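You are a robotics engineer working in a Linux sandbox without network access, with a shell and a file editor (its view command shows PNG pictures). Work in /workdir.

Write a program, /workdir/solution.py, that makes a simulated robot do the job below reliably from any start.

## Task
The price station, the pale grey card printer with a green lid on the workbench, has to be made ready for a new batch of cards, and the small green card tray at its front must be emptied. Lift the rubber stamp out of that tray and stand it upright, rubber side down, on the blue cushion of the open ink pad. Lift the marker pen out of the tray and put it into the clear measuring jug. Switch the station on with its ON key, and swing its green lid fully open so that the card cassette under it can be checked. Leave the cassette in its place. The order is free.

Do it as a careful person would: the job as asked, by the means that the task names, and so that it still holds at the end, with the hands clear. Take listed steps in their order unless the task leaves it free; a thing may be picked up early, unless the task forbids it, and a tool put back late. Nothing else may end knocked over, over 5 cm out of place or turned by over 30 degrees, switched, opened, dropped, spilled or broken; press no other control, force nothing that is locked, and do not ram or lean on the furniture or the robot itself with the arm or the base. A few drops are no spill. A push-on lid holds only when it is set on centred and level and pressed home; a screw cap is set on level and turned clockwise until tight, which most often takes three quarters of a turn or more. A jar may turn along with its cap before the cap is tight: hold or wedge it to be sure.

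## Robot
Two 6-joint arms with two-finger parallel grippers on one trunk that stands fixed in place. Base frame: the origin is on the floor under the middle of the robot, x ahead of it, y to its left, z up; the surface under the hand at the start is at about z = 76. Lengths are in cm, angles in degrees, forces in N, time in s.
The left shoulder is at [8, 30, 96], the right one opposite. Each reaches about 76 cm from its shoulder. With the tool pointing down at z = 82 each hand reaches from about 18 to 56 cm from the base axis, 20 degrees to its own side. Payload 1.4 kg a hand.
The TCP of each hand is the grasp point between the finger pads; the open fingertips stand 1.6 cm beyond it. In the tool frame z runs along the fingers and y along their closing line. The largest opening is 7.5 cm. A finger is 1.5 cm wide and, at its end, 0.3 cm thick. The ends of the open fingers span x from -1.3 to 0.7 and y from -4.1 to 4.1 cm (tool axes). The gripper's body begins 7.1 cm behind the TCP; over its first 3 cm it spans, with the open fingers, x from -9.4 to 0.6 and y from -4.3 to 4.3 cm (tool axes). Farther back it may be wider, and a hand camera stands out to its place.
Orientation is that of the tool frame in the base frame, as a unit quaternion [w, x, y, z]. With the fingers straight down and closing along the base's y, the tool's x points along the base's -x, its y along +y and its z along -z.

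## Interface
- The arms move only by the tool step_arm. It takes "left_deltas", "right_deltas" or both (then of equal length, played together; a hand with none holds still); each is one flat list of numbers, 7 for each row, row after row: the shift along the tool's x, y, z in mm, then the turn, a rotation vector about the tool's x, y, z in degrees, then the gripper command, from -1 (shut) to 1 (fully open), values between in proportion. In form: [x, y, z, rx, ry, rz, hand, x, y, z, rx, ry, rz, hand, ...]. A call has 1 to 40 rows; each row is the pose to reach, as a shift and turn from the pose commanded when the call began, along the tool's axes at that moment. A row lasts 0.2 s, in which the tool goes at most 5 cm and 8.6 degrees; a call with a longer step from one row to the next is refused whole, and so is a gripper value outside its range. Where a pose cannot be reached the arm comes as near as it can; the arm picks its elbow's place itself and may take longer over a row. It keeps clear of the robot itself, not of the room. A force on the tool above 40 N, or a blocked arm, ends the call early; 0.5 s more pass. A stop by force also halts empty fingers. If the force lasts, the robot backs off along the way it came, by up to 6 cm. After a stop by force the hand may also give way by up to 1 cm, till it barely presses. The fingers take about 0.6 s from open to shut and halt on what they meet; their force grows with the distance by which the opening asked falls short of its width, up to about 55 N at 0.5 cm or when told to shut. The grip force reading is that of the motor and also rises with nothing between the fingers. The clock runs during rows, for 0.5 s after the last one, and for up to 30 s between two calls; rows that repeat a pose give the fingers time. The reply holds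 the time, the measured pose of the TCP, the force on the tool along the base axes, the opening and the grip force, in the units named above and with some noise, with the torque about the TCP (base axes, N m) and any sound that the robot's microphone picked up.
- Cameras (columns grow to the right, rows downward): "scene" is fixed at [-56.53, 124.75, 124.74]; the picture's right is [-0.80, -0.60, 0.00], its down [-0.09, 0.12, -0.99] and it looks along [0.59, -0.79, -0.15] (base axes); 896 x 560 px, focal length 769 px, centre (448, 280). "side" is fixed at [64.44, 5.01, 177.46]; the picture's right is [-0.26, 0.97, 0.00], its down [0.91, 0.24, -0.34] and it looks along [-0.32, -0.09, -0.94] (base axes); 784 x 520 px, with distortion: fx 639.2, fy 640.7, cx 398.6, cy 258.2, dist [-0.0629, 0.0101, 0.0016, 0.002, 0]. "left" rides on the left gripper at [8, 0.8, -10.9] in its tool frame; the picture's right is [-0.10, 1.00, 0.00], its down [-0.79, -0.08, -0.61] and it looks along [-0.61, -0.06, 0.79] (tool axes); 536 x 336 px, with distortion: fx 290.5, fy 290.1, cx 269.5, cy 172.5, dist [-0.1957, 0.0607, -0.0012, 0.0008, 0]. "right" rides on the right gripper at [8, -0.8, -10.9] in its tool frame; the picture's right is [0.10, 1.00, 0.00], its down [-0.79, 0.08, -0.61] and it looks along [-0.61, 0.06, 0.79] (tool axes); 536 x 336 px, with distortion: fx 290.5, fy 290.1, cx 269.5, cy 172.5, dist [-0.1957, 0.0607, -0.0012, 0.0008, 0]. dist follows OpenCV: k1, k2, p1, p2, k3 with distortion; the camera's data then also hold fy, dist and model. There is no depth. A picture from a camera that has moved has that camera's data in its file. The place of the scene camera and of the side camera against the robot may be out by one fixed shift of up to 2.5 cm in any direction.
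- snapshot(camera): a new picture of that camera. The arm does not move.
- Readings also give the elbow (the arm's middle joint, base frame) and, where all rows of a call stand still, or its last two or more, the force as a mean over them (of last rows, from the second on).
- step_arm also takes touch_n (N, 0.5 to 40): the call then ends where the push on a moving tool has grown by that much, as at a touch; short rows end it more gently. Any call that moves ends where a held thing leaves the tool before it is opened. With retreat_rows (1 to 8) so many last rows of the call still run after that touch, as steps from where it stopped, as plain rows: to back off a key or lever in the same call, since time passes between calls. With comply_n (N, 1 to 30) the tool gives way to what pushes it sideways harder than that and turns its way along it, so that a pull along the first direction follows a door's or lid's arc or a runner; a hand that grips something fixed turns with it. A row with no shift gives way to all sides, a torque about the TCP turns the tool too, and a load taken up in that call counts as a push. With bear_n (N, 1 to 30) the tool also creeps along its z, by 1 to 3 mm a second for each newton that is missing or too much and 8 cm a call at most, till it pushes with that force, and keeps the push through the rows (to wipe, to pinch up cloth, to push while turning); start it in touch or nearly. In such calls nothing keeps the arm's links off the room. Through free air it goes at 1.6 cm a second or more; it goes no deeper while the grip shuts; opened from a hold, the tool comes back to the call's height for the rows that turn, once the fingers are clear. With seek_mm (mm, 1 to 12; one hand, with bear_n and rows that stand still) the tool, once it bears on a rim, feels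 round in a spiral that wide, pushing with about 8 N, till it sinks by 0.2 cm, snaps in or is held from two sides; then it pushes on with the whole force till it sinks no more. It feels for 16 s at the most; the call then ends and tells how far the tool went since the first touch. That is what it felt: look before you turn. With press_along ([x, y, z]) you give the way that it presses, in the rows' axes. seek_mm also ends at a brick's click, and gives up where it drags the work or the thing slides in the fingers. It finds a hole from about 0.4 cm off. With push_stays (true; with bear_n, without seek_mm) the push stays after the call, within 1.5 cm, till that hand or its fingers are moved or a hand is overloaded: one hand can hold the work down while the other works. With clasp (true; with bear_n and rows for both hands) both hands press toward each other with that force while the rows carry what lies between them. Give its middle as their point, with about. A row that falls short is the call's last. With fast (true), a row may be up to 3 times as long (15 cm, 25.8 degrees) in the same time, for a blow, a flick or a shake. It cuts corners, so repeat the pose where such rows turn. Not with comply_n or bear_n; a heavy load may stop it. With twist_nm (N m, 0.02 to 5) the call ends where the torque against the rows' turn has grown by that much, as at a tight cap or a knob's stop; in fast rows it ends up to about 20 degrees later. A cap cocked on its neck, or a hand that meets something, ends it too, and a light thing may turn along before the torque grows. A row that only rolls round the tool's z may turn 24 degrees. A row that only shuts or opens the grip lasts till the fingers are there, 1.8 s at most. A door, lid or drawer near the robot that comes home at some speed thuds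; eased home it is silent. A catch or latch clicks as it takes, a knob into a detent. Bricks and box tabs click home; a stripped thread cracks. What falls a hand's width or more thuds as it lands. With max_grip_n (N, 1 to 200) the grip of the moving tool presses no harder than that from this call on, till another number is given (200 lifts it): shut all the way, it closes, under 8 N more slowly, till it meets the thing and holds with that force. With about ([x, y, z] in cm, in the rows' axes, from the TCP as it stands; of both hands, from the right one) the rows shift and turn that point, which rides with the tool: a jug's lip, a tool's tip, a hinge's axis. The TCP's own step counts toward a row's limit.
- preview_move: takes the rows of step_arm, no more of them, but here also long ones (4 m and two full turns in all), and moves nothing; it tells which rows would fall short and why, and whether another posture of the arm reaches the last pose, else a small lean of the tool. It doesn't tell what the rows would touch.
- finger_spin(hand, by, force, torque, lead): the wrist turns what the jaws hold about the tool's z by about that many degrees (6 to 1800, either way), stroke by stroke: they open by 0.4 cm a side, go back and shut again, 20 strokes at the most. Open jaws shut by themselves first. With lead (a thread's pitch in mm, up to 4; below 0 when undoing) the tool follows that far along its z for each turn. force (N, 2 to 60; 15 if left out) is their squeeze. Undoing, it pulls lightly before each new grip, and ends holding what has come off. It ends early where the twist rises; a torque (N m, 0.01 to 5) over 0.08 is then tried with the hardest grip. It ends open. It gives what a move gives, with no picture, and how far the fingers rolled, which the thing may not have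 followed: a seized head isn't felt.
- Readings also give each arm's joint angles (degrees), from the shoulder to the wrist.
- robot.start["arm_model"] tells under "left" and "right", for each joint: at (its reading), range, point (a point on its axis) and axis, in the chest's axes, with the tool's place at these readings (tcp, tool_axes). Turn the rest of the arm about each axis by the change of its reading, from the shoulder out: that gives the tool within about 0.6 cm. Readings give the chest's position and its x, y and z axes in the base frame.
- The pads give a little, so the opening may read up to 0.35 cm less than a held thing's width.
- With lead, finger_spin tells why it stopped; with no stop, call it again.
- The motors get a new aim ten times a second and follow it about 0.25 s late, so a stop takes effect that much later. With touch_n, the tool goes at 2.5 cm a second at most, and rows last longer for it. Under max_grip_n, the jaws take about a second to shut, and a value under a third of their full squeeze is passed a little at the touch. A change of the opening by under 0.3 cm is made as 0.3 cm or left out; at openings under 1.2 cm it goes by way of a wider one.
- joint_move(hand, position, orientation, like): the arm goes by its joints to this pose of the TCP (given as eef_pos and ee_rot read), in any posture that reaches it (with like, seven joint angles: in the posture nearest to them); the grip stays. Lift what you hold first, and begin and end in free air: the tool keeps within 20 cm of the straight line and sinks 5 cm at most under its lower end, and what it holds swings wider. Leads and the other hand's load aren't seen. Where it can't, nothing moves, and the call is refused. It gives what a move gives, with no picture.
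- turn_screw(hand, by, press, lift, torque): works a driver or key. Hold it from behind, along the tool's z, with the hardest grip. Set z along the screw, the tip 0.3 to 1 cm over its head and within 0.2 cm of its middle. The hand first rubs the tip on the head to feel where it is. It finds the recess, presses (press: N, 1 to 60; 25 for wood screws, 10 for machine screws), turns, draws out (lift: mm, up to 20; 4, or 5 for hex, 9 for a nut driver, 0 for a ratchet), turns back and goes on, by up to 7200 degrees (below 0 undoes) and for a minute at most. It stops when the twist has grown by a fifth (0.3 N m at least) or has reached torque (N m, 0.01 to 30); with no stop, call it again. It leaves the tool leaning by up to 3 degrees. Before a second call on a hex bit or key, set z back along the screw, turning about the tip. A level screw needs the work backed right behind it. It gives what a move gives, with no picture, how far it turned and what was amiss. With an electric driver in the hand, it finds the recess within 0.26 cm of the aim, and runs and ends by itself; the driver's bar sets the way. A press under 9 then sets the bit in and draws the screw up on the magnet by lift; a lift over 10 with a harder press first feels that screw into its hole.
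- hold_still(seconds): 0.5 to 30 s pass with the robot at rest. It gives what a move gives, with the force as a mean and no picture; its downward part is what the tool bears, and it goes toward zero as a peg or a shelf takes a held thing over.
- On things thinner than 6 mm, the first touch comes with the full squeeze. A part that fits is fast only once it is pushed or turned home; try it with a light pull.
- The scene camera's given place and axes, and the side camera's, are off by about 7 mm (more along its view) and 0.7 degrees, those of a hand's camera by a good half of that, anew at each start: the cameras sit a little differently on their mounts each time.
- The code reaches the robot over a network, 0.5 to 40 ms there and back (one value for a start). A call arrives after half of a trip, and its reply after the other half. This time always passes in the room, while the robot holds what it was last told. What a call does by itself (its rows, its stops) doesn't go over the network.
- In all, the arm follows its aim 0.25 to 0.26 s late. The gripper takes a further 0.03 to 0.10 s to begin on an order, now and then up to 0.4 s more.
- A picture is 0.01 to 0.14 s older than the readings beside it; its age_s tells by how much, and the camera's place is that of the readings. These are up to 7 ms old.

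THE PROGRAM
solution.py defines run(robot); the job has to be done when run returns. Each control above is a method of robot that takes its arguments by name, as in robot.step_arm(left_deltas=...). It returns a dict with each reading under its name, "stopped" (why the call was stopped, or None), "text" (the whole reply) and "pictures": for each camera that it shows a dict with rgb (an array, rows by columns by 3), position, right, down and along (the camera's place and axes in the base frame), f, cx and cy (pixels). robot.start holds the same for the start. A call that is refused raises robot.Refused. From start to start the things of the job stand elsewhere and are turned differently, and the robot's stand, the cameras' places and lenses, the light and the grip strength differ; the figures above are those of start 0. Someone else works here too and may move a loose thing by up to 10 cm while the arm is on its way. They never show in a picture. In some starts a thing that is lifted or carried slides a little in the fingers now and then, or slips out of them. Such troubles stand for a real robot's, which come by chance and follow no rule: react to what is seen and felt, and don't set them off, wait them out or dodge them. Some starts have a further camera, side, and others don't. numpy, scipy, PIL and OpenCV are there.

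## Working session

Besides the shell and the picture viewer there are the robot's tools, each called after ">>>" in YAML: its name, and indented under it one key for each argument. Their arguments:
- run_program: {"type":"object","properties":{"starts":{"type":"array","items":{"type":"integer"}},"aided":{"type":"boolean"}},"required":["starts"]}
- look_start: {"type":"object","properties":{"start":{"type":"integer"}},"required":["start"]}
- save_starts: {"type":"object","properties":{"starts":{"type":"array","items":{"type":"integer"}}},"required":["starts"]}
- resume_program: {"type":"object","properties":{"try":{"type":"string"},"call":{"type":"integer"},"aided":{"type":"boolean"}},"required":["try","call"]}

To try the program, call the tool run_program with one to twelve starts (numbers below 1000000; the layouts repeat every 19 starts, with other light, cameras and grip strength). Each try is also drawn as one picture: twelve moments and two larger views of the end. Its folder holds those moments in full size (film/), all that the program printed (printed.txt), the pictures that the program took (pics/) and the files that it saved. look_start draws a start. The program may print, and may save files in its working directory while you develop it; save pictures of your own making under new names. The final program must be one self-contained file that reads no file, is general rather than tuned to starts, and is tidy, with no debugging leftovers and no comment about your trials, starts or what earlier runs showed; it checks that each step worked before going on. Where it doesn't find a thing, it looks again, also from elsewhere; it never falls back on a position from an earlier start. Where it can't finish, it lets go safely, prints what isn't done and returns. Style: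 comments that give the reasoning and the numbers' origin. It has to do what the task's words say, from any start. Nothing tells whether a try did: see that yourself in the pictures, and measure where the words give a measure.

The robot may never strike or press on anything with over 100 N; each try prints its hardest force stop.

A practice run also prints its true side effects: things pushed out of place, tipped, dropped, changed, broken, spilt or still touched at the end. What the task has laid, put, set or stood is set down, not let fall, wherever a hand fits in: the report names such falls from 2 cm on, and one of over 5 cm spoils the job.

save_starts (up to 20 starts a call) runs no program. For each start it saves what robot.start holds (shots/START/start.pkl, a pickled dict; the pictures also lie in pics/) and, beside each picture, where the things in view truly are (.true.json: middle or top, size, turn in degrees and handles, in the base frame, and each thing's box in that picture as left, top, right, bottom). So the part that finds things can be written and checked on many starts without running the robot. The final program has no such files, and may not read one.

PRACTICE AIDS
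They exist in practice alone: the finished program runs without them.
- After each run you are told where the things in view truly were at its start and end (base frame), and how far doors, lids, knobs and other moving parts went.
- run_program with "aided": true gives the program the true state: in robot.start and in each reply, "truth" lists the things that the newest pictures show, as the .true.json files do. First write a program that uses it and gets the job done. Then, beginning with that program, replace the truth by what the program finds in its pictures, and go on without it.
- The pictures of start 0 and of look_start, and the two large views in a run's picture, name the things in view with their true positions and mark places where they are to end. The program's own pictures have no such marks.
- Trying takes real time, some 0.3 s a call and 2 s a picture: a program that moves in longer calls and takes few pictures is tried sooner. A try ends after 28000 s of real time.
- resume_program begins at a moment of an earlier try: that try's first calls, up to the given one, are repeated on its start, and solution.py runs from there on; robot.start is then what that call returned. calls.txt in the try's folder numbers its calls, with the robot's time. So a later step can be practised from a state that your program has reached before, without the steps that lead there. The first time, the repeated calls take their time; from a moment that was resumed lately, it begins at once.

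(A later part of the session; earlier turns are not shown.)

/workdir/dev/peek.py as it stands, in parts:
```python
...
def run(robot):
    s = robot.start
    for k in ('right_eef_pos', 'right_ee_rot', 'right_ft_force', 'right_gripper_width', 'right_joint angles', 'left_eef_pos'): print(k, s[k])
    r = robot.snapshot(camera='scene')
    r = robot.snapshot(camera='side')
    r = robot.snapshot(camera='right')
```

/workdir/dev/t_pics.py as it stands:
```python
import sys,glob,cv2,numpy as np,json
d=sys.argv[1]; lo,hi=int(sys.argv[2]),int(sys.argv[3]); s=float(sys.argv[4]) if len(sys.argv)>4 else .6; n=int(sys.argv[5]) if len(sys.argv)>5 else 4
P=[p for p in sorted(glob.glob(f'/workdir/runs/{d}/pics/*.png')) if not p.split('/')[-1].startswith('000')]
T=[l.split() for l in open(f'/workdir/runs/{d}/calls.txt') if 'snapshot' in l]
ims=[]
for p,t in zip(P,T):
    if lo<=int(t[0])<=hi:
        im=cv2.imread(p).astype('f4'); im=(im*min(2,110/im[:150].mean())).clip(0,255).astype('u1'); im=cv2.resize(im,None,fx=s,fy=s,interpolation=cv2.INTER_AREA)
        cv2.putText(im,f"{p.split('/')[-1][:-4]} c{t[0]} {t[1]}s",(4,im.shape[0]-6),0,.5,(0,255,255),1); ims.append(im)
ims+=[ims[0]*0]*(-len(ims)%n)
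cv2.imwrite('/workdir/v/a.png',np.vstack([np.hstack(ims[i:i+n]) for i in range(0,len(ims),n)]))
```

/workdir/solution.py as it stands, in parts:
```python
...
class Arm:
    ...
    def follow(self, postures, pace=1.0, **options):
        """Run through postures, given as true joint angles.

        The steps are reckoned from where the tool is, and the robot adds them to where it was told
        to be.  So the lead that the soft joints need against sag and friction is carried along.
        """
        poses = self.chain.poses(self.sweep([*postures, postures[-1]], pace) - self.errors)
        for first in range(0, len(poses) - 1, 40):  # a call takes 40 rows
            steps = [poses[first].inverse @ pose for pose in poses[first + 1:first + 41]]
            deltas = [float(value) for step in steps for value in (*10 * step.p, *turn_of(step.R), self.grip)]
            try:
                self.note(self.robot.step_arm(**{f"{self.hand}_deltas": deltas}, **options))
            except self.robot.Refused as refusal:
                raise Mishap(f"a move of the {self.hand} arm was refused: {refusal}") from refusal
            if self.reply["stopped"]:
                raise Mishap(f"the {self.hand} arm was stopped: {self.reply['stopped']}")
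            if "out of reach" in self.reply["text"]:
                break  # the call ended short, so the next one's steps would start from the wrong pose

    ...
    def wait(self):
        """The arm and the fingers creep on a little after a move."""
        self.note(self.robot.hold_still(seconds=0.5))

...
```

View /workdir/v/a.png

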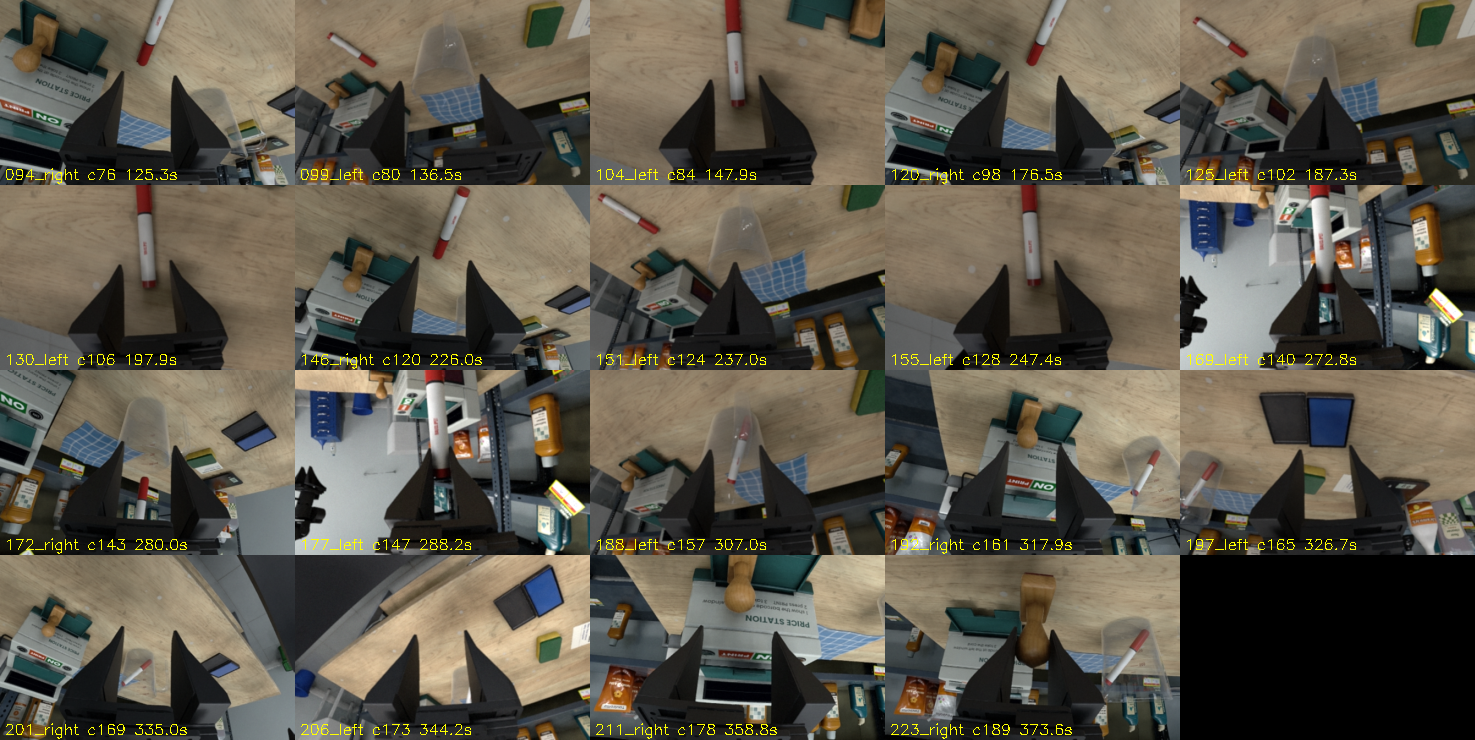

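```bash
cd /workdir; cat dev/peek.py; cp solution.py solution_final_b.py; cd dev; python3 t_pics.py 036_start2012 30 209 0.5 6; sed -n 50,209p ../runs/036_start2012/calls.txt | sed 's/ s / /; s/step_arm/m/; s/hold_still/h/; s/snapshot/P/' | tr '\n' ';'
```

```text
import cv2
def run(robot):
    s = robot.start
    for k in ('right_eef_pos', 'right_ee_rot', 'right_ft_force', 'right_gripper_width', 'right_joint angles', 'left_eef_pos'): print(k, s[k])
    r = robot.snapshot(camera='scene')
    r = robot.snapshot(camera='side')
    r = robot.snapshot(camera='right')
50 83.4 m;51 87.3 m;52 88.3 h;53 88.4 P;54 94.5 m;55 97.2 m;56 103.5 m;57 104.5 h;58 104.5 P;59 106.4 m;60 107.7 m;61 108.7 m;62 109.6 m;63 110.5 m;64 111.5 m;65 113.8 m;66 115.5 m;67 123.4 m;68 124.4 h;69 124.4 P;70 125.6 m;71 127.1 m;72 128.7 m;73 129.8 m;74 130.9 m;75 133.1 m;76 138.9 m;77 144.2 m;78 145.2 h;79 145.3 P;80 151.7 m;81 152.6 m;82 157.9 m;83 158.9 h;84 158.9 P;85 165.4 m;86 166.4 h;87 166.4 P;88 172.1 m;89 176.0 m;90 177.0 h;91 177.0 P;92 181.7 m;93 182.6 m;94 191.1 m;95 192.1 h;96 192.2 P;97 193.8 m;98 195.2 m;99 196.1 m;100 197.0 m;101 198.0 m;102 198.9 m;103 201.0 m;104 202.8 m;105 211.5 m;106 216.5 m;107 217.5 h;108 217.6 P;109 221.7 m;110 222.7 h;111 222.8 P;112 227.0 m;113 227.9 m;114 229.0 h;115 229.0 P;116 230.0 m;117 230.9 m;118 234.8 m;119 236.0 m;120 237.5 m;121 238.7 m;122 240.0 m;123 244.3 m;124 252.4 m;125 256.7 m;126 257.7 h;127 257.7 P;128 262.4 m;129 267.5 m;130 268.5 h;131 268.6 P;132 273.8 m;133 278.1 m;134 279.1 h;135 279.1 P;136 283.9 m;137 285.0 m;138 291.1 m;139 292.1 h;140 292.1 P;141 294.0 m;142 295.1 m;143 297.8 m;144 299.6 m;145 306.0 m;146 307.0 h;147 307.1 P;148 309.2 m;149 310.2 h;150 310.2 P;151 312.4 m;152 313.4 h;153 313.4 P;154 314.4 m;155 315.5 m;156 316.4 m;157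 318.0 m;158 319.7 m;159 321.1 m;160 322.8 m;161 330.5 m;162 335.0 m;163 336.0 h;164 336.1 P;165 341.0 m;166 347.9 m;167 351.8 m;168 352.9 h;169 352.9 P;170 353.9 m;171 354.9 m;172 359.0 m;173 360.0 m;174 361.0 h;175 361.1 P;176 363.1 m;177 364.2 h;178 364.2 P;179 365.4 m;180 370.0 m;181 371.1 h;182 371.1 P;183 372.7 m;184 373.6 m;185 375.1 m;186 376.9 m;187 377.8 m;188 378.7 m;189 379.7 m;190 380.6 m;191 383.5 m;192 384.9 m;193 385.8 m;194 386.7 m;195 391.1 m;196 392.2 m;197 393.3 m;198 396.1 m;199 400.4 m;200 401.4 h;201 401.4 P;202 406.9 m;203 411.4 m;204 412.4 h;205 412.4 P;206 415.4 m;207 416.4 h;208 416.4 P;209 421.3 m;
```

View /workdir/v/a.png

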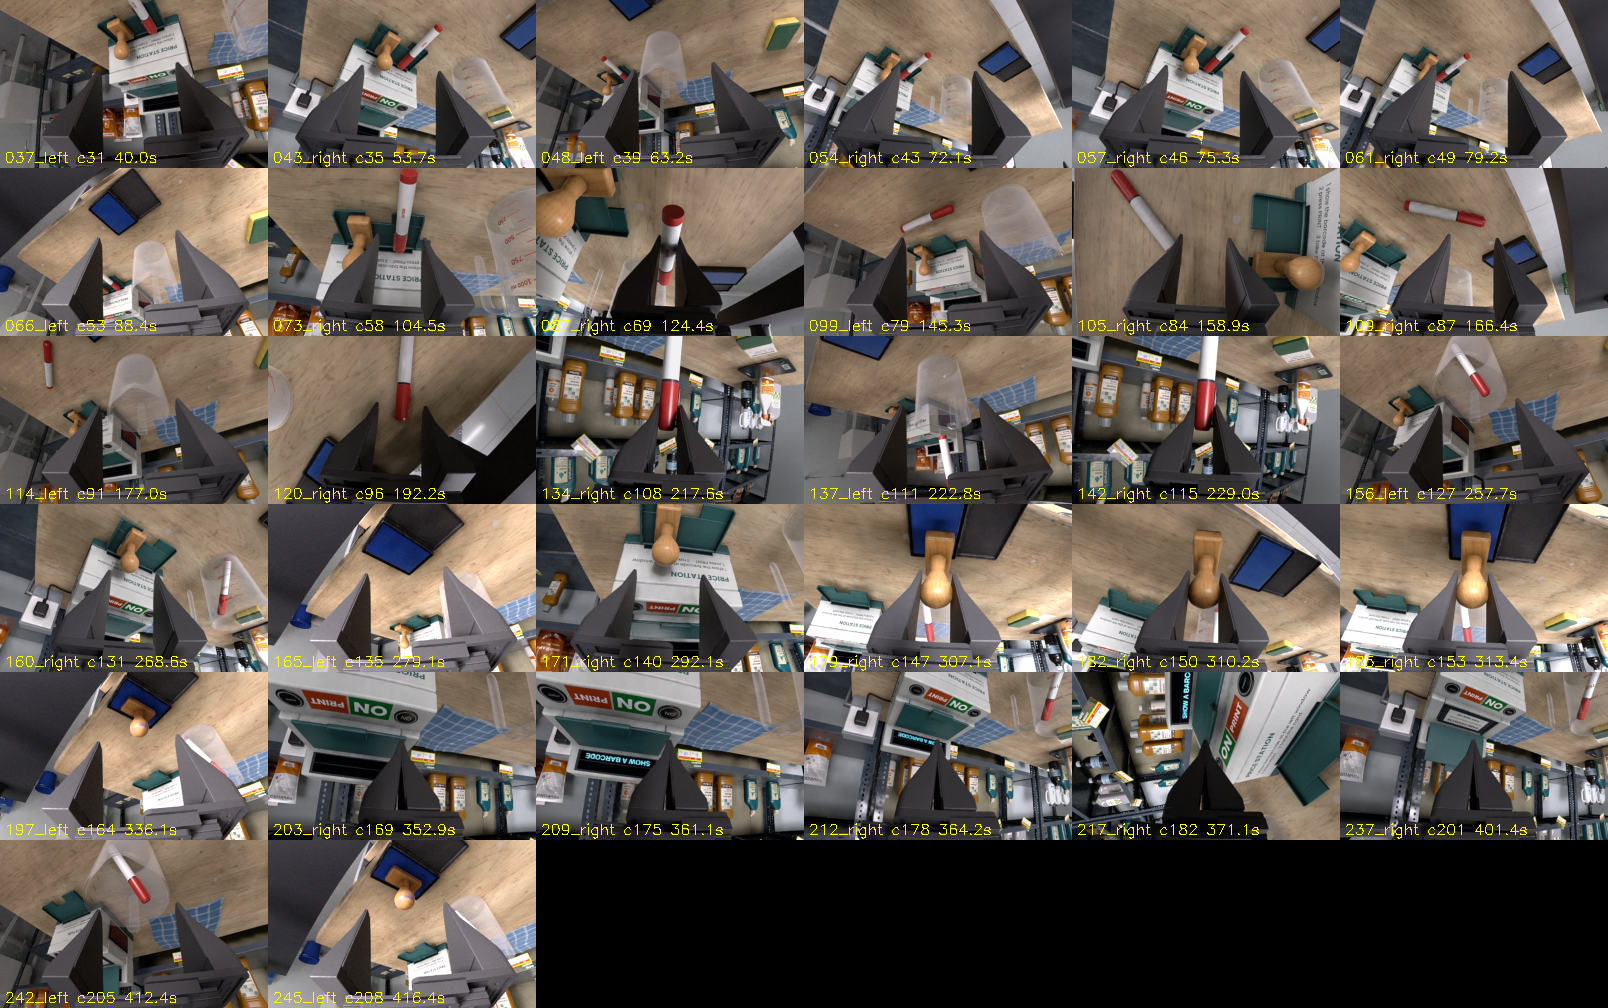

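```bash
cd /workdir; cp dev/peek.py solution.py
```

```text
(no output)
```

>>> resume_program:
  try: "036_start2012"
  call: 79

```text
start 2012: the program ran to its end; ended at 145 s after 3 calls; force stops 0; side effects: none; picture: runs/037_start2012/film.png
truly, at the start (base frame, cm): rubber stamp middle [49.0, -9.5, 82.3], turned 0.0 degrees; pad top [27.1, 12.9, 77.4], turned 8.0 degrees; marker pen middle [46.0, -3.8, 79.3], turned 0.0 degrees; measuring jug middle [45.9, 13.6, 83.2], turned -18.0 degrees; price station power key middle [55.2, -1.0, 88.6], slid to -0.0 (shut 0.0, open 0.2); price station lid middle [62.0, -7.0, 89.7], turned to -0.0 degrees (shut 0.0, open 92.0); price station print key middle [55.2, -13.0, 88.6], slid to -0.0 (shut 0.0, open 0.2); ink pad middle [26.6, 16.5, 76.8], turned 8.0 degrees; sponge middle [52.0, 48.0, 77.6]; price station middle [59.3, -6.9, 85.2], turned -90.0 degrees; returns card middle [55.0, 60.0, 76.0], turned -5.0 degrees; price station plug middle [77.8, -22.5, 84.8], turned -90.0 degrees; price station cord middle [75.7, -18.1, 77.5]; cleaning cloth middle [78.9, 20.6, 76.1], its own corners [[66.4, 33.7, 76.1], [65.5, 10.0, 76.3], [89.8, 8.6, 76.1], [90.7, 32.3, 76.2]], 100% lying open; kitchen scale tare button middle [50.4, 70.5, 77.9], slid to -0.0 (shut 0.0, open 0.2)
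truly, at the end (base frame, cm): rubber stamp middle [49.0, -9.5, 82.3], turned 0.0 degrees; pad top [27.1, 12.9, 77.4], turned 8.0 degrees; marker pen middle [39.6, -2.6, 76.9], turned 91.0 degrees; measuring jug middle [45.9, 13.6, 83.2], turned -18.0 degrees; price station power key middle [55.2, -1.0, 88.6], slid to -0.0 (shut 0.0, open 0.2); price station lid middle [62.0, -7.0, 89.7], turned to -0.0 degrees (shut 0.0, open 92.0); ink pad middle [26.6, 16.5, 76.8], turned 8.0 degrees; price station print key middle [55.2, -13.0, 88.6], slid to -0.0 (shut 0.0, open 0.2); price station middle [59.3, -6.9, 85.2], turned -90.0 degrees
truly, parts that move: price station power key slides from 0 (shut) to 2 (open) mm: -0 at the start, -0 to -0 on the way, -0 at the end; price station lid turns from 0 (shut) to 92 (open) degrees: -0 at the start, -0 to -0 on the way, -0 at the end; price station print key slides from 0 (shut) to 2 (open) mm: -0 at the start, -0 to -0 on the way, -0 at the end; kitchen scale tare button slides from 0 (shut) to 2 (open) mm: -0 at the start, -0 to -0 on the way, -0 at the end
right_eef_pos [23.49, -54.55, 102.68]
right_ee_rot [0.191, 0.453, 0.866, -0.09]
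right_ft_force [1.3, -2.1, 0.6]
right_gripper_width 4.51
right_joint angles [-55.1, -5.8, 0.0, 100.2, 61.2, 89.0, 0.2]
left_eef_pos [29.54, 7.49, 90.94]
```

>>> resume_program:
  try: "036_start2012"
  call: 84

```text
start 2012: the program ran to its end; ended at 159 s after 3 calls; force stops 0; side effects: none; picture: runs/038_start2012/film.png
truly, at the start (base frame, cm): rubber stamp middle [49.0, -9.5, 82.3], turned 0.0 degrees; pad top [27.1, 12.9, 77.4], turned 8.0 degrees; marker pen middle [46.0, -3.8, 79.3], turned 0.0 degrees; measuring jug middle [45.9, 13.6, 83.2], turned -18.0 degrees; price station power key middle [55.2, -1.0, 88.6], slid to -0.0 (shut 0.0, open 0.2); price station lid middle [62.0, -7.0, 89.7], turned to -0.0 degrees (shut 0.0, open 92.0); price station print key middle [55.2, -13.0, 88.6], slid to -0.0 (shut 0.0, open 0.2); ink pad middle [26.6, 16.5, 76.8], turned 8.0 degrees; sponge middle [52.0, 48.0, 77.6]; price station middle [59.3, -6.9, 85.2], turned -90.0 degrees; returns card middle [55.0, 60.0, 76.0], turned -5.0 degrees; price station plug middle [77.8, -22.5, 84.8], turned -90.0 degrees; price station cord middle [75.7, -18.1, 77.5]; cleaning cloth middle [78.9, 20.6, 76.1], its own corners [[66.4, 33.7, 76.1], [65.5, 10.0, 76.3], [89.8, 8.6, 76.1], [90.7, 32.3, 76.2]], 100% lying open; kitchen scale tare button middle [50.4, 70.5, 77.9], slid to -0.0 (shut 0.0, open 0.2)
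truly, at the end (base frame, cm): rubber stamp middle [49.0, -9.5, 82.3], turned 0.0 degrees; pad top [27.1, 12.9, 77.4], turned 8.0 degrees; marker pen middle [31.7, -3.8, 76.8], turned 131.0 degrees; measuring jug middle [45.9, 13.6, 83.2], turned -18.0 degrees; price station power key middle [55.2, -1.0, 88.6], slid to -0.0 (shut 0.0, open 0.2); price station lid middle [62.0, -7.0, 89.7], turned to -0.0 degrees (shut 0.0, open 92.0); price station print key middle [55.2, -13.0, 88.6], slid to -0.0 (shut 0.0, open 0.2); price station middle [59.3, -6.9, 85.2], turned -90.0 degrees; ink pad middle [26.6, 16.5, 76.8], turned 8.0 degrees; price station cord middle [75.7, -18.1, 77.5]; price station plug middle [77.8, -22.5, 84.8], turned -90.0 degrees; sponge middle [52.0, 48.0, 77.6]; kitchen scale tare button middle [50.4, 70.5, 77.9], slid to -0.0 (shut 0.0, open 0.2); returns card middle [55.0, 60.0, 76.0], turned -5.0 degrees
truly, parts that move: price station power key slides from 0 (shut) to 2 (open) mm: -0 at the start, -0 to -0 on the way, -0 at the end; price station lid turns from 0 (shut) to 92 (open) degrees: -0 at the start, -0 to -0 on the way, -0 at the end; price station print key slides from 0 (shut) to 2 (open) mm: -0 at the start, -0 to -0 on the way, -0 at the end; kitchen scale tare button slides from 0 (shut) to 2 (open) mm: -0 at the start, -0 to -0 on the way, -0 at the end
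right_eef_pos [39.88, -8.0, 82.08]
right_ee_rot [-0.202, 0.689, 0.667, 0.2]
right_ft_force [-0.3, -0.7, 1.5]
right_gripper_width 4.51
right_joint angles [15.4, 31.1, 0.0, 117.3, 21.5, 58.4, 110.1]
left_eef_pos [22.04, 53.88, 102.41]
```

>>> resume_program:
  try: "036_start2012"
  call: 135

```text
start 2012: the program ran to its end; ended at 279 s after 3 calls; force stops 0; side effects: none; picture: runs/039_start2012/film.png
truly, at the start (base frame, cm): rubber stamp middle [49.0, -9.5, 82.3], turned 0.0 degrees; pad top [27.1, 12.9, 77.4], turned 8.0 degrees; marker pen middle [46.0, -3.8, 79.3], turned 0.0 degrees; measuring jug middle [45.9, 13.6, 83.2], turned -18.0 degrees; price station power key middle [55.2, -1.0, 88.6], slid to -0.0 (shut 0.0, open 0.2); price station lid middle [62.0, -7.0, 89.7], turned to -0.0 degrees (shut 0.0, open 92.0); price station print key middle [55.2, -13.0, 88.6], slid to -0.0 (shut 0.0, open 0.2); ink pad middle [26.6, 16.5, 76.8], turned 8.0 degrees; sponge middle [52.0, 48.0, 77.6]; price station middle [59.3, -6.9, 85.2], turned -90.0 degrees; returns card middle [55.0, 60.0, 76.0], turned -5.0 degrees; price station plug middle [77.8, -22.5, 84.8], turned -90.0 degrees; price station cord middle [75.7, -18.1, 77.5]; cleaning cloth middle [78.9, 20.6, 76.1], its own corners [[66.4, 33.7, 76.1], [65.5, 10.0, 76.3], [89.8, 8.6, 76.1], [90.7, 32.3, 76.2]], 100% lying open; kitchen scale tare button middle [50.4, 70.5, 77.9], slid to -0.0 (shut 0.0, open 0.2)
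truly, at the end (base frame, cm): rubber stamp middle [49.0, -9.5, 82.3], turned 0.0 degrees; pad top [25.9, 11.4, 77.4], turned 8.0 degrees; marker pen middle [44.8, 14.3, 81.9], turned 29.0 degrees; measuring jug middle [45.9, 13.6, 83.2], turned -18.0 degrees; price station power key middle [55.2, -1.0, 88.6], slid to -0.0 (shut 0.0, open 0.2); price station lid middle [62.0, -7.0, 89.7], turned to -0.0 degrees (shut 0.0, open 92.0); ink pad middle [25.4, 14.9, 76.8], turned 8.0 degrees; right workbench drawer middle [43.2, 1.5, 63.8], slid to 0.0 (shut 0.0, open 47.5); price station print key middle [55.2, -13.0, 88.6], slid to -0.0 (shut 0.0, open 0.2)
truly, parts that move: price station power key slides from 0 (shut) to 2 (open) mm: -0 at the start, -0 to -0 on the way, -0 at the end; price station lid turns from 0 (shut) to 92 (open) degrees: -0 at the start, -0 to -0 on the way, -0 at the end; price station print key slides from 0 (shut) to 2 (open) mm: -0 at the start, -0 to -0 on the way, -0 at the end; kitchen scale tare button slides from 0 (shut) to 2 (open) mm: -0 at the start, -0 to -0 on the way, -0 at the end; right workbench drawer slides from 0 (shut) to 475 (open) mm: 0 at the start, 0 to 0 on the way, 0 at the end
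right_eef_pos [23.2, -54.4, 102.64]
right_ee_rot [0.187, 0.456, 0.865, -0.099]
right_ft_force [0.9, -1.0, 0.1]
right_gripper_width 4.44
right_joint angles [-54.7, -6.4, 0.0, 100.8, 61.2, 90.5, 0.9]
left_eef_pos [22.52, 17.02, 89.21]
```

>>> resume_program:
  try: "036_start2012"
  call: 96

```text
start 2012: the program ran to its end; ended at 192 s after 3 calls; force stops 0; side effects: none; picture: runs/040_start2012/film.png
truly, at the start (base frame, cm): rubber stamp middle [49.0, -9.5, 82.3], turned 0.0 degrees; pad top [27.1, 12.9, 77.4], turned 8.0 degrees; marker pen middle [46.0, -3.8, 79.3], turned 0.0 degrees; measuring jug middle [45.9, 13.6, 83.2], turned -18.0 degrees; price station power key middle [55.2, -1.0, 88.6], slid to -0.0 (shut 0.0, open 0.2); price station lid middle [62.0, -7.0, 89.7], turned to -0.0 degrees (shut 0.0, open 92.0); price station print key middle [55.2, -13.0, 88.6], slid to -0.0 (shut 0.0, open 0.2); ink pad middle [26.6, 16.5, 76.8], turned 8.0 degrees; sponge middle [52.0, 48.0, 77.6]; price station middle [59.3, -6.9, 85.2], turned -90.0 degrees; returns card middle [55.0, 60.0, 76.0], turned -5.0 degrees; price station plug middle [77.8, -22.5, 84.8], turned -90.0 degrees; price station cord middle [75.7, -18.1, 77.5]; cleaning cloth middle [78.9, 20.6, 76.1], its own corners [[66.4, 33.7, 76.1], [65.5, 10.0, 76.3], [89.8, 8.6, 76.1], [90.7, 32.3, 76.2]], 100% lying open; kitchen scale tare button middle [50.4, 70.5, 77.9], slid to -0.0 (shut 0.0, open 0.2)
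truly, at the end (base frame, cm): rubber stamp middle [49.0, -9.5, 82.3], turned 0.0 degrees; pad top [27.1, 12.9, 77.4], turned 8.0 degrees; marker pen middle [31.7, -3.8, 76.8], turned 131.0 degrees; measuring jug middle [45.9, 13.6, 83.2], turned -18.0 degrees; price station power key middle [55.2, -1.0, 88.6], slid to -0.0 (shut 0.0, open 0.2); price station lid middle [62.0, -7.0, 89.7], turned to -0.0 degrees (shut 0.0, open 92.0); ink pad middle [26.6, 16.5, 76.8], turned 8.0 degrees; price station print key middle [55.2, -13.0, 88.6], slid to -0.0 (shut 0.0, open 0.2); price station middle [59.3, -6.9, 85.2], turned -90.0 degrees; sponge middle [52.0, 48.0, 77.6]; kitchen scale tare button middle [50.4, 70.5, 77.9], slid to -0.0 (shut 0.0, open 0.2); returns card middle [55.0, 60.0, 76.0], turned -5.0 degrees
truly, parts that move: price station power key slides from 0 (shut) to 2 (open) mm: -0 at the start, -0 to -0 on the way, -0 at the end; price station lid turns from 0 (shut) to 92 (open) degrees: -0 at the start, -0 to -0 on the way, -0 at the end; price station print key slides from 0 (shut) to 2 (open) mm: -0 at the start, -0 to -0 on the way, -0 at the end; kitchen scale tare button slides from 0 (shut) to 2 (open) mm: -0 at the start, -0 to -0 on the way, -0 at the end
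right_eef_pos [28.11, 0.48, 83.01]
right_ee_rot [0.114, 0.87, -0.405, 0.256]
right_ft_force [-0.5, -0.2, 1.3]
right_gripper_width 4.51
right_joint angles [70.9, 49.6, 0.0, 81.0, 67.0, 117.8, -54.8]
left_eef_pos [22.3, 53.57, 102.79]
```

>>> resume_program:
  try: "036_start2012"
  call: 103

```text
start 2012: the program ran to its end; ended at 201 s after 3 calls; force stops 0; side effects: marker is still touched; pad is still touched; picture: runs/041_start2012/film.png
truly, at the start (base frame, cm): rubber stamp middle [49.0, -9.5, 82.3], turned 0.0 degrees; pad top [27.1, 12.9, 77.4], turned 8.0 degrees; marker pen middle [46.0, -3.8, 79.3], turned 0.0 degrees; measuring jug middle [45.9, 13.6, 83.2], turned -18.0 degrees; price station power key middle [55.2, -1.0, 88.6], slid to -0.0 (shut 0.0, open 0.2); price station lid middle [62.0, -7.0, 89.7], turned to -0.0 degrees (shut 0.0, open 92.0); price station print key middle [55.2, -13.0, 88.6], slid to -0.0 (shut 0.0, open 0.2); ink pad middle [26.6, 16.5, 76.8], turned 8.0 degrees; sponge middle [52.0, 48.0, 77.6]; price station middle [59.3, -6.9, 85.2], turned -90.0 degrees; returns card middle [55.0, 60.0, 76.0], turned -5.0 degrees; price station plug middle [77.8, -22.5, 84.8], turned -90.0 degrees; price station cord middle [75.7, -18.1, 77.5]; cleaning cloth middle [78.9, 20.6, 76.1], its own corners [[66.4, 33.7, 76.1], [65.5, 10.0, 76.3], [89.8, 8.6, 76.1], [90.7, 32.3, 76.2]], 100% lying open; kitchen scale tare button middle [50.4, 70.5, 77.9], slid to -0.0 (shut 0.0, open 0.2)
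truly, at the end (base frame, cm): rubber stamp middle [49.0, -9.5, 82.3], turned 0.0 degrees; pad top [26.6, 12.4, 77.4], turned 8.0 degrees; marker pen middle [32.3, -3.4, 76.9], turned 131.0 degrees; measuring jug middle [45.9, 13.6, 83.2], turned -18.0 degrees; price station power key middle [55.2, -1.0, 88.6], slid to -0.0 (shut 0.0, open 0.2); price station lid middle [62.0, -7.0, 89.7], turned to -0.0 degrees (shut 0.0, open 92.0); ink pad middle [26.1, 16.0, 76.8], turned 8.0 degrees; price station print key middle [55.2, -13.0, 88.6], slid to -0.0 (shut 0.0, open 0.2); price station middle [59.3, -6.9, 85.2], turned -90.0 degrees; sponge middle [52.0, 48.0, 77.6]; kitchen scale tare button middle [50.4, 70.5, 77.9], slid to -0.0 (shut 0.0, open 0.2); returns card middle [55.0, 60.0, 76.0], turned -5.0 degrees
truly, parts that move: price station power key slides from 0 (shut) to 2 (open) mm: -0 at the start, -0 to -0 on the way, -0 at the end; price station lid turns from 0 (shut) to 92 (open) degrees: -0 at the start, -0 to -0 on the way, -0 at the end; price station print key slides from 0 (shut) to 2 (open) mm: -0 at the start, -0 to -0 on the way, -0 at the end; kitchen scale tare button slides from 0 (shut) to 2 (open) mm: -0 at the start, -0 to -0 on the way, -0 at the end
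right_eef_pos [28.78, 0.31, 78.31]
right_ee_rot [0.105, 0.867, -0.408, 0.265]
right_ft_force [-0.5, -3.1, 8.7]
right_gripper_width 1.96
right_joint angles [70.3, 54.9, 0.0, 83.3, 58.5, 119.1, -54.9]
left_eef_pos [22.29, 53.6, 102.84]
```

>>> resume_program:
  try: "036_start2012"
  call: 108

```text
start 2012: the program ran to its end; ended at 217 s after 3 calls; force stops 0; side effects: marker is still touched; picture: runs/042_start2012/film.png
truly, at the start (base frame, cm): rubber stamp middle [49.0, -9.5, 82.3], turned 0.0 degrees; pad top [27.1, 12.9, 77.4], turned 8.0 degrees; marker pen middle [46.0, -3.8, 79.3], turned 0.0 degrees; measuring jug middle [45.9, 13.6, 83.2], turned -18.0 degrees; price station power key middle [55.2, -1.0, 88.6], slid to -0.0 (shut 0.0, open 0.2); price station lid middle [62.0, -7.0, 89.7], turned to -0.0 degrees (shut 0.0, open 92.0); price station print key middle [55.2, -13.0, 88.6], slid to -0.0 (shut 0.0, open 0.2); ink pad middle [26.6, 16.5, 76.8], turned 8.0 degrees; sponge middle [52.0, 48.0, 77.6]; price station middle [59.3, -6.9, 85.2], turned -90.0 degrees; returns card middle [55.0, 60.0, 76.0], turned -5.0 degrees; price station plug middle [77.8, -22.5, 84.8], turned -90.0 degrees; price station cord middle [75.7, -18.1, 77.5]; cleaning cloth middle [78.9, 20.6, 76.1], its own corners [[66.4, 33.7, 76.1], [65.5, 10.0, 76.3], [89.8, 8.6, 76.1], [90.7, 32.3, 76.2]], 100% lying open; kitchen scale tare button middle [50.4, 70.5, 77.9], slid to -0.0 (shut 0.0, open 0.2)
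truly, at the end (base frame, cm): rubber stamp middle [49.0, -9.5, 82.3], turned 0.0 degrees; pad top [25.9, 11.4, 77.4], turned 8.0 degrees; marker pen middle [44.7, 14.6, 99.7], turned 35.0 degrees; measuring jug middle [45.9, 13.6, 83.2], turned -18.0 degrees; price station power key middle [55.2, -1.0, 88.6], slid to -0.0 (shut 0.0, open 0.2); price station lid middle [62.0, -7.0, 89.7], turned to -0.0 degrees (shut 0.0, open 92.0); price station print key middle [55.2, -13.0, 88.6], slid to -0.0 (shut 0.0, open 0.2); ink pad middle [25.4, 14.9, 76.8], turned 8.0 degrees; price station middle [59.3, -6.9, 85.2], turned -90.0 degrees; sponge middle [52.0, 48.0, 77.6]; kitchen scale tare button middle [50.4, 70.5, 77.9], slid to -0.0 (shut 0.0, open 0.2); returns card middle [55.0, 60.0, 76.0], turned -5.0 degrees
truly, parts that move: price station power key slides from 0 (shut) to 2 (open) mm: -0 at the start, -0 to -0 on the way, -0 at the end; price station lid turns from 0 (shut) to 92 (open) degrees: -0 at the start, -0 to -0 on the way, -0 at the end; price station print key slides from 0 (shut) to 2 (open) mm: -0 at the start, -0 to -0 on the way, -0 at the end; kitchen scale tare button slides from 0 (shut) to 2 (open) mm: -0 at the start, -0 to -0 on the way, -0 at the end
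right_eef_pos [44.72, 13.98, 105.23]
right_ee_rot [0.419, -0.23, 0.87, 0.118]
right_ft_force [-4.4, -5.4, -3.2]
right_gripper_width 1.93
right_joint angles [52.3, 40.9, 0.0, 44.7, 44.9, 106.8, 14.9]
left_eef_pos [22.28, 53.57, 102.82]
```

```bash
cd /workdir; cp solution_final_b.py solution.py; ls runs/041_start2012/pics runs/041_start2012/film; cat src/30_arm.py
```

```text
runs/041_start2012/film:
00_192s.png
01_192s.png
02_192s.png
03_201s.png
04_201s.png
05_201s.png
06_201s.png
07_201s.png
08_201s.png
09_201s.png
10_201s.png
11_201s.png

runs/041_start2012/pics:
135_scene.json
135_scene.png
136_side.json
136_side.png
137_right.json
137_right.png


# --------------------------------------------------------------------------------------------------
# An arm: kinematics, calibration, motion and its camera
# --------------------------------------------------------------------------------------------------
FULL_OPENING = 7.5
JOINTS = [0, 1, 3, 4, 5, 6]  # the third of the seven listed joints does not exist on this arm
SQUARE = np.array([0, 30, 90, 60, 90, 0])  # the posture with the arm straight ahead and the tool straight down
STIFFNESS = np.array([8000, 8000, 8000, 1000, 1000, 1000])  # N cm per radian: the force read against the joints' lag
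Load = namedtuple("Load", "thing grip home")  # what a hand holds, the tool's pose in its frame, and where it lay


class Mishap(Exception):
    """Something is not as it was last seen, so the step has to look again and start over."""


class Chain:
    """An arm's kinematics from the robot's own model, for many postures at once."""

    def __init__(self, start, hand):
        model = start["arm_model"][hand]
        chest = Pose(start["chest position"], upright(np.transpose(start["chest axes"])))
        self.rest = np.array(model["at"])[JOINTS]
        self.limits = np.array(model["range"])[JOINTS].T
        self.low, self.high = self.limits
        self.points = chest(model["point"])[JOINTS]
        axes = (np.array(model["axis"]) @ chest.R.T)[JOINTS]
        self.axes = axes / norm(axes)[:, None]
        self.tool = chest @ Pose(model["tcp"], upright(np.transpose(model["tool_axes"])))
        # The model is given for the posture at the start, and is restated here for the square one.
        p, R, self.points, self.axes = (rows[0] for rows in self.forward(SQUARE[None]))
        self.rest, self.tool = SQUARE, Pose(p, R)

    def allow_for(self, errors):
        """The limits hold for the readings too, and these differ from the true angles by the errors."""
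        self.low, self.high = self.limits + (errors.clip(min=0), errors.clip(max=0))

    def forward(self, angles):
        """For rows of joint angles: the tool's places and axes, and the joints' points and axes."""
        R, p, points, axes = np.tile(np.eye(3), (len(angles), 1, 1)), np.zeros((len(angles), 3)), [], []
        for point, axis, angle in zip(self.points, self.axes, (angles - self.rest).T):
            points.append(R @ point + p)
            axes.append(R @ axis)
            R = R @ rot(axis, angle[:, None, None])
            p = points[-1] - R @ point
        return R @ self.tool.p + p, R @ self.tool.R, np.stack(points, 1), np.stack(axes, 1)

    def poses(self, angles):
        return [Pose(p, R) for p, R in zip(*self.forward(np.atleast_2d(angles))[:2])]

    def skeletons(self, angles):
        """For rows of joint angles: points along the arm's middle, from the elbow to the fingers and the camera."""
        p, R, joints, _ = self.forward(np.atleast_2d(angles))
        hand = np.array([(-4.4, 0, -16), (-4.4, 3, -8), (-4.4, -3, -8), (-1.5, 0, -3), (2.5, 0, -12), (8.5, 0, -11.5)])
        forearm = np.linspace(joints[:, 2], joints[:, 3], 5, axis=1)
        return np.hstack([forearm, joints[:, 4:5], p[:, None] + hand @ R.transpose(0, 2, 1)])

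    def cloud(self, tools, points):
        """For each tool pose: some points of the hand, and the wrist's motors, which keep to the arm's plane."""
        p, R = np.array([tool.p for tool in tools]), np.array([tool.R for tool in tools])
        wrist = p + R @ WRIST
        across = np.cross(Z, wrist - self.points[0])
        outward = np.cross(R[..., 2], across)
        axes = np.stack([outward, across, np.cross(outward, across)], 1)
        motors = wrist[:, None] + MOTORS @ (axes / norm(axes)[..., None])
        return np.hstack([p[:, None] + points @ R.transpose(0, 2, 1), motors])

    def solve(self, poses):
        """Joint angles for tool poses, and the degrees that they keep from the nearest limit.

        The first joint aims the arm's plane at the wrist, the next three bend in it, the last two turn the hand.
        A pose out of reach gets a negative figure that grows with the miss.
        """
        places, axes = np.array([pose.p for pose in poses]), np.array([pose.R for pose in poses])
        wrist = places + axes @ WRIST - self.points[0]
        swing = bearing(wrist.T)
        in_plane = Rotation.from_matrix(rot(Z, -swing[:, None, None]) @ axes @ self.tool.R.T)
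        pitch, side, roll = in_plane.as_euler("YXZ").T
        # The links are taken as complex numbers in that plane, so that a bend is a product.
        plinth, upper, fore, hand = np.diff([*self.points[:4], self.tool(WRIST)], axis=0) @ (1, 0, -1j)
        span = norm(wrist[:, :2]) - 1j * wrist[:, 2] - plinth - hand * np.exp(1j * pitch)
        cosine = (abs(span) ** 2 - abs(upper) ** 2 - abs(fore) ** 2) / (2 * abs(upper * fore))
        elbow = np.arccos(cosine.clip(-1, 1)) - np.angle(fore / upper)
        shoulder = np.angle(span / (upper + fore * np.exp(1j * elbow)))
        turns = np.column_stack([swing, *np.degrees([shoulder, elbow, pitch - shoulder - elbow, side, roll])])
        angles = SQUARE + turns * (self.axes * (Z, Y, Y, Y, X, Z)).sum(1)
        angles = angles.clip(self.low + 2, self.high - 2)  # a soft joint's aim leads it by 2 degrees
        miss = norm(self.forward(angles)[0] - places)
        room = np.minimum(angles - self.low, self.high - angles)
        room[:, 2] -= 10  # a nearly straight elbow has little reach left to correct with
        return angles, np.where(miss < 0.1, room.min(1), -10 - miss)


class Arm:
    """Poses here are true ones: the joints' readings plus the errors found by calibration."""

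    def __init__(self, robot, hand):
        self.robot, self.hand = robot, hand
        self.chain = Chain(robot.start, hand)
        self.errors = np.zeros(6)  # true joint angles less their readings
        self.mount_error = np.zeros(3)  # true place of the camera less its given one, in the tool's frame
        self.bench = 1.0  # colour of the bench in this camera
        self.grip = 1.0  # the last gripper command
        self.load = None
        self.note(robot.start)

    def note(self, reply):
        self.reply = reply
        quaternion = np.roll(reply[f"{self.hand}_ee_rot"], -1)
        self.read = Pose(reply[f"{self.hand}_eef_pos"], Rotation.from_quat(quaternion).as_matrix())
        self.readings = np.array(reply[f"{self.hand}_joint angles"])[JOINTS]
        self.opening = reply[f"{self.hand}_gripper_width"]

    @property
    def angles(self):
        return self.readings + self.errors

    @property
    def pose(self):
        # The joint readings are rounded more coarsely than the pose, so they only give the correction.
        read, true = self.chain.poses([self.readings, self.angles])
        return self.read @ read.inverse @ true

    def sweep(self, postures, pace):
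        """Rows that lead by the joints through some postures, at most `pace` cm or twice as many degrees each."""
        rows = [self.angles]
        for posture in postures:
            p, R = self.chain.forward(np.linspace(rows[-1], posture, 11))[:2]
            longest = max(norm(np.diff(p, axis=0)).max(), norm(turn_of(R[1:] @ R[:-1].transpose(0, 2, 1))).max() / 2)
            rows += list(np.linspace(rows[-1], posture, int(10 * longest / pace) + 2)[1:])
        return rows

    def follow(self, postures, pace=1.0, **options):
        """Run through postures, given as true joint angles.

        The steps are reckoned from where the tool is, and the robot adds them to where it was told
        to be.  So the lead that the soft joints need against sag and friction is carried along.
        """
        poses = self.chain.poses(self.sweep([*postures, postures[-1]], pace) - self.errors)
        for first in range(0, len(poses) - 1, 40):  # a call takes 40 rows
            steps = [poses[first].inverse @ pose for pose in poses[first + 1:first + 41]]
            deltas = [float(value) for step in steps for value in (*10 * step.p, *turn_of(step.R), self.grip)]
            try:
                self.note(self.robot.step_arm(**{f"{self.hand}_deltas": deltas}, **options))
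            except self.robot.Refused as refusal:
                raise Mishap(f"a move of the {self.hand} arm was refused: {refusal}") from refusal
            if self.reply["stopped"]:
                raise Mishap(f"the {self.hand} arm was stopped: {self.reply['stopped']}")
            if "out of reach" in self.reply["text"]:
                break  # the call ended short, so the next one's steps would start from the wrong pose

    def slide(self, goal, pace=1.0):
        """Move the tool along a straight line."""
        here = self.pose
        shift, rotation = here.gap_to(goal)
        count = int(max(norm(shift), norm(rotation) / 2) / pace) + 1
        self.follow(self.chain.solve([here.toward(goal, (i + 1) / count) for i in range(count)])[0], 1.5 * pace)

    def settle(self, goal, within=0.15, at_worst=1.0):
        """Slide to a pose and take up what friction leaves of the way, with 3 cm of lead (6 N) at most."""
        misses = []
        for _ in range(5):
            self.slide(goal)
            shift, rotation = self.pose.gap_to(goal)
            misses.append(shift)
            if norm(misses).sum() > 3 or (norm(shift) < within and norm(rotation) < 10 * within):
                break
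        if norm(shift) > at_worst:
            self.slide(self.pose.moved(-sum(misses)))  # give the lead up, or it would put the next move off its way
            raise Mishap(f"the {self.hand} hand stays {norm(shift):.1f} cm short of its aim")

    def strained(self, force):
        """The posture to ask for so that the tool, held where it is, pushes with a force."""
        p, _, points, axes = self.chain.forward(self.angles[None])
        return self.angles + np.degrees(np.cross(axes[0], p - points[0]) @ force / STIFFNESS)

    def set_opening(self, opening, force=25):
        self.grip = 2 * opening / FULL_OPENING - 1
        self.follow([self.angles], max_grip_n=force)

    def holds(self, width):
        """Whether something of this width is between the fingers; the pads give by 0.35 cm."""
        return -0.7 < self.opening - width < 0.5

    @property
    def emptied(self):
        """Whether the fingers have shut on nothing: the thinnest part of a load is 1.2 cm thick."""
        return self.opening < 0.6

    def wait(self):
        """The arm and the fingers creep on a little after a move."""
        self.note(self.robot.hold_still(seconds=0.5))

    @property
    def points(self):
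        """Points on the hand and on its load, in the tool's frame."""
        held = [self.load.grip.inverse(self.load.thing.corners)] if self.load else []
        return np.vstack([hand_points(self.opening), *held])

    def view_of(self, picture, tips=0):
        """A picture as a view with the gripper left out, but for so many sections of the fingertips."""
        given = Pose(picture["position"], upright(np.transpose([picture[k] for k in ("right", "down", "along")])))
        view = View(picture, self.pose @ Pose(self.mount_error) @ self.read.inverse @ given, self.bench)
        for side in (1, -1):
            for section in range(tips, 3):
                view.hide(self.pose(finger(side, self.opening)[section:section + 2].reshape(-1, 3)))
        view.hide(self.pose(box(-9.4, 0.6, -6.5, 6.5, -6.1, -6.1)))  # the rail that the fingers run on
        return view

    def picture(self):
        self.wait()
        return self.robot.snapshot(camera=self.hand)["pictures"][self.hand]

    def view(self):
        return self.view_of(self.picture())

    def calibrate_camera(self, pictures):
        """Find the camera's place from its view of the open fingers, and the bench's colour.

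        The fingers are dark and keep their place in the picture, so the brightest of several
        pictures shows them against a light ground all round.  The last picture is the present one.
        """
        view = self.view_of({**pictures[-1], "rgb": np.max([picture["rgb"] for picture in pictures], 0)}, tips=2)
        fingers = [Part(finger(side, self.opening)[section:section + 2].reshape(-1, 3), DARK, 0.1)
                   for side in (1, -1) for section in (0, 1)]
        seen = fit(view, fingers, self.pose, slack=(0.5, 0.5, 0.5, 0.01, 0.01, 0.01), reach=16)
        self.mount_error = -self.pose.inverse(seen.pose.p)
        # The top third of the picture is what lies under the hand: mostly bare bench.
        ground = self.view_of(pictures[-1]).rgb[:110, 150:-150].reshape(-1, 3)
        self.bench = np.median(ground[ground.sum(1) > np.median(ground.sum(1))], 0)
```

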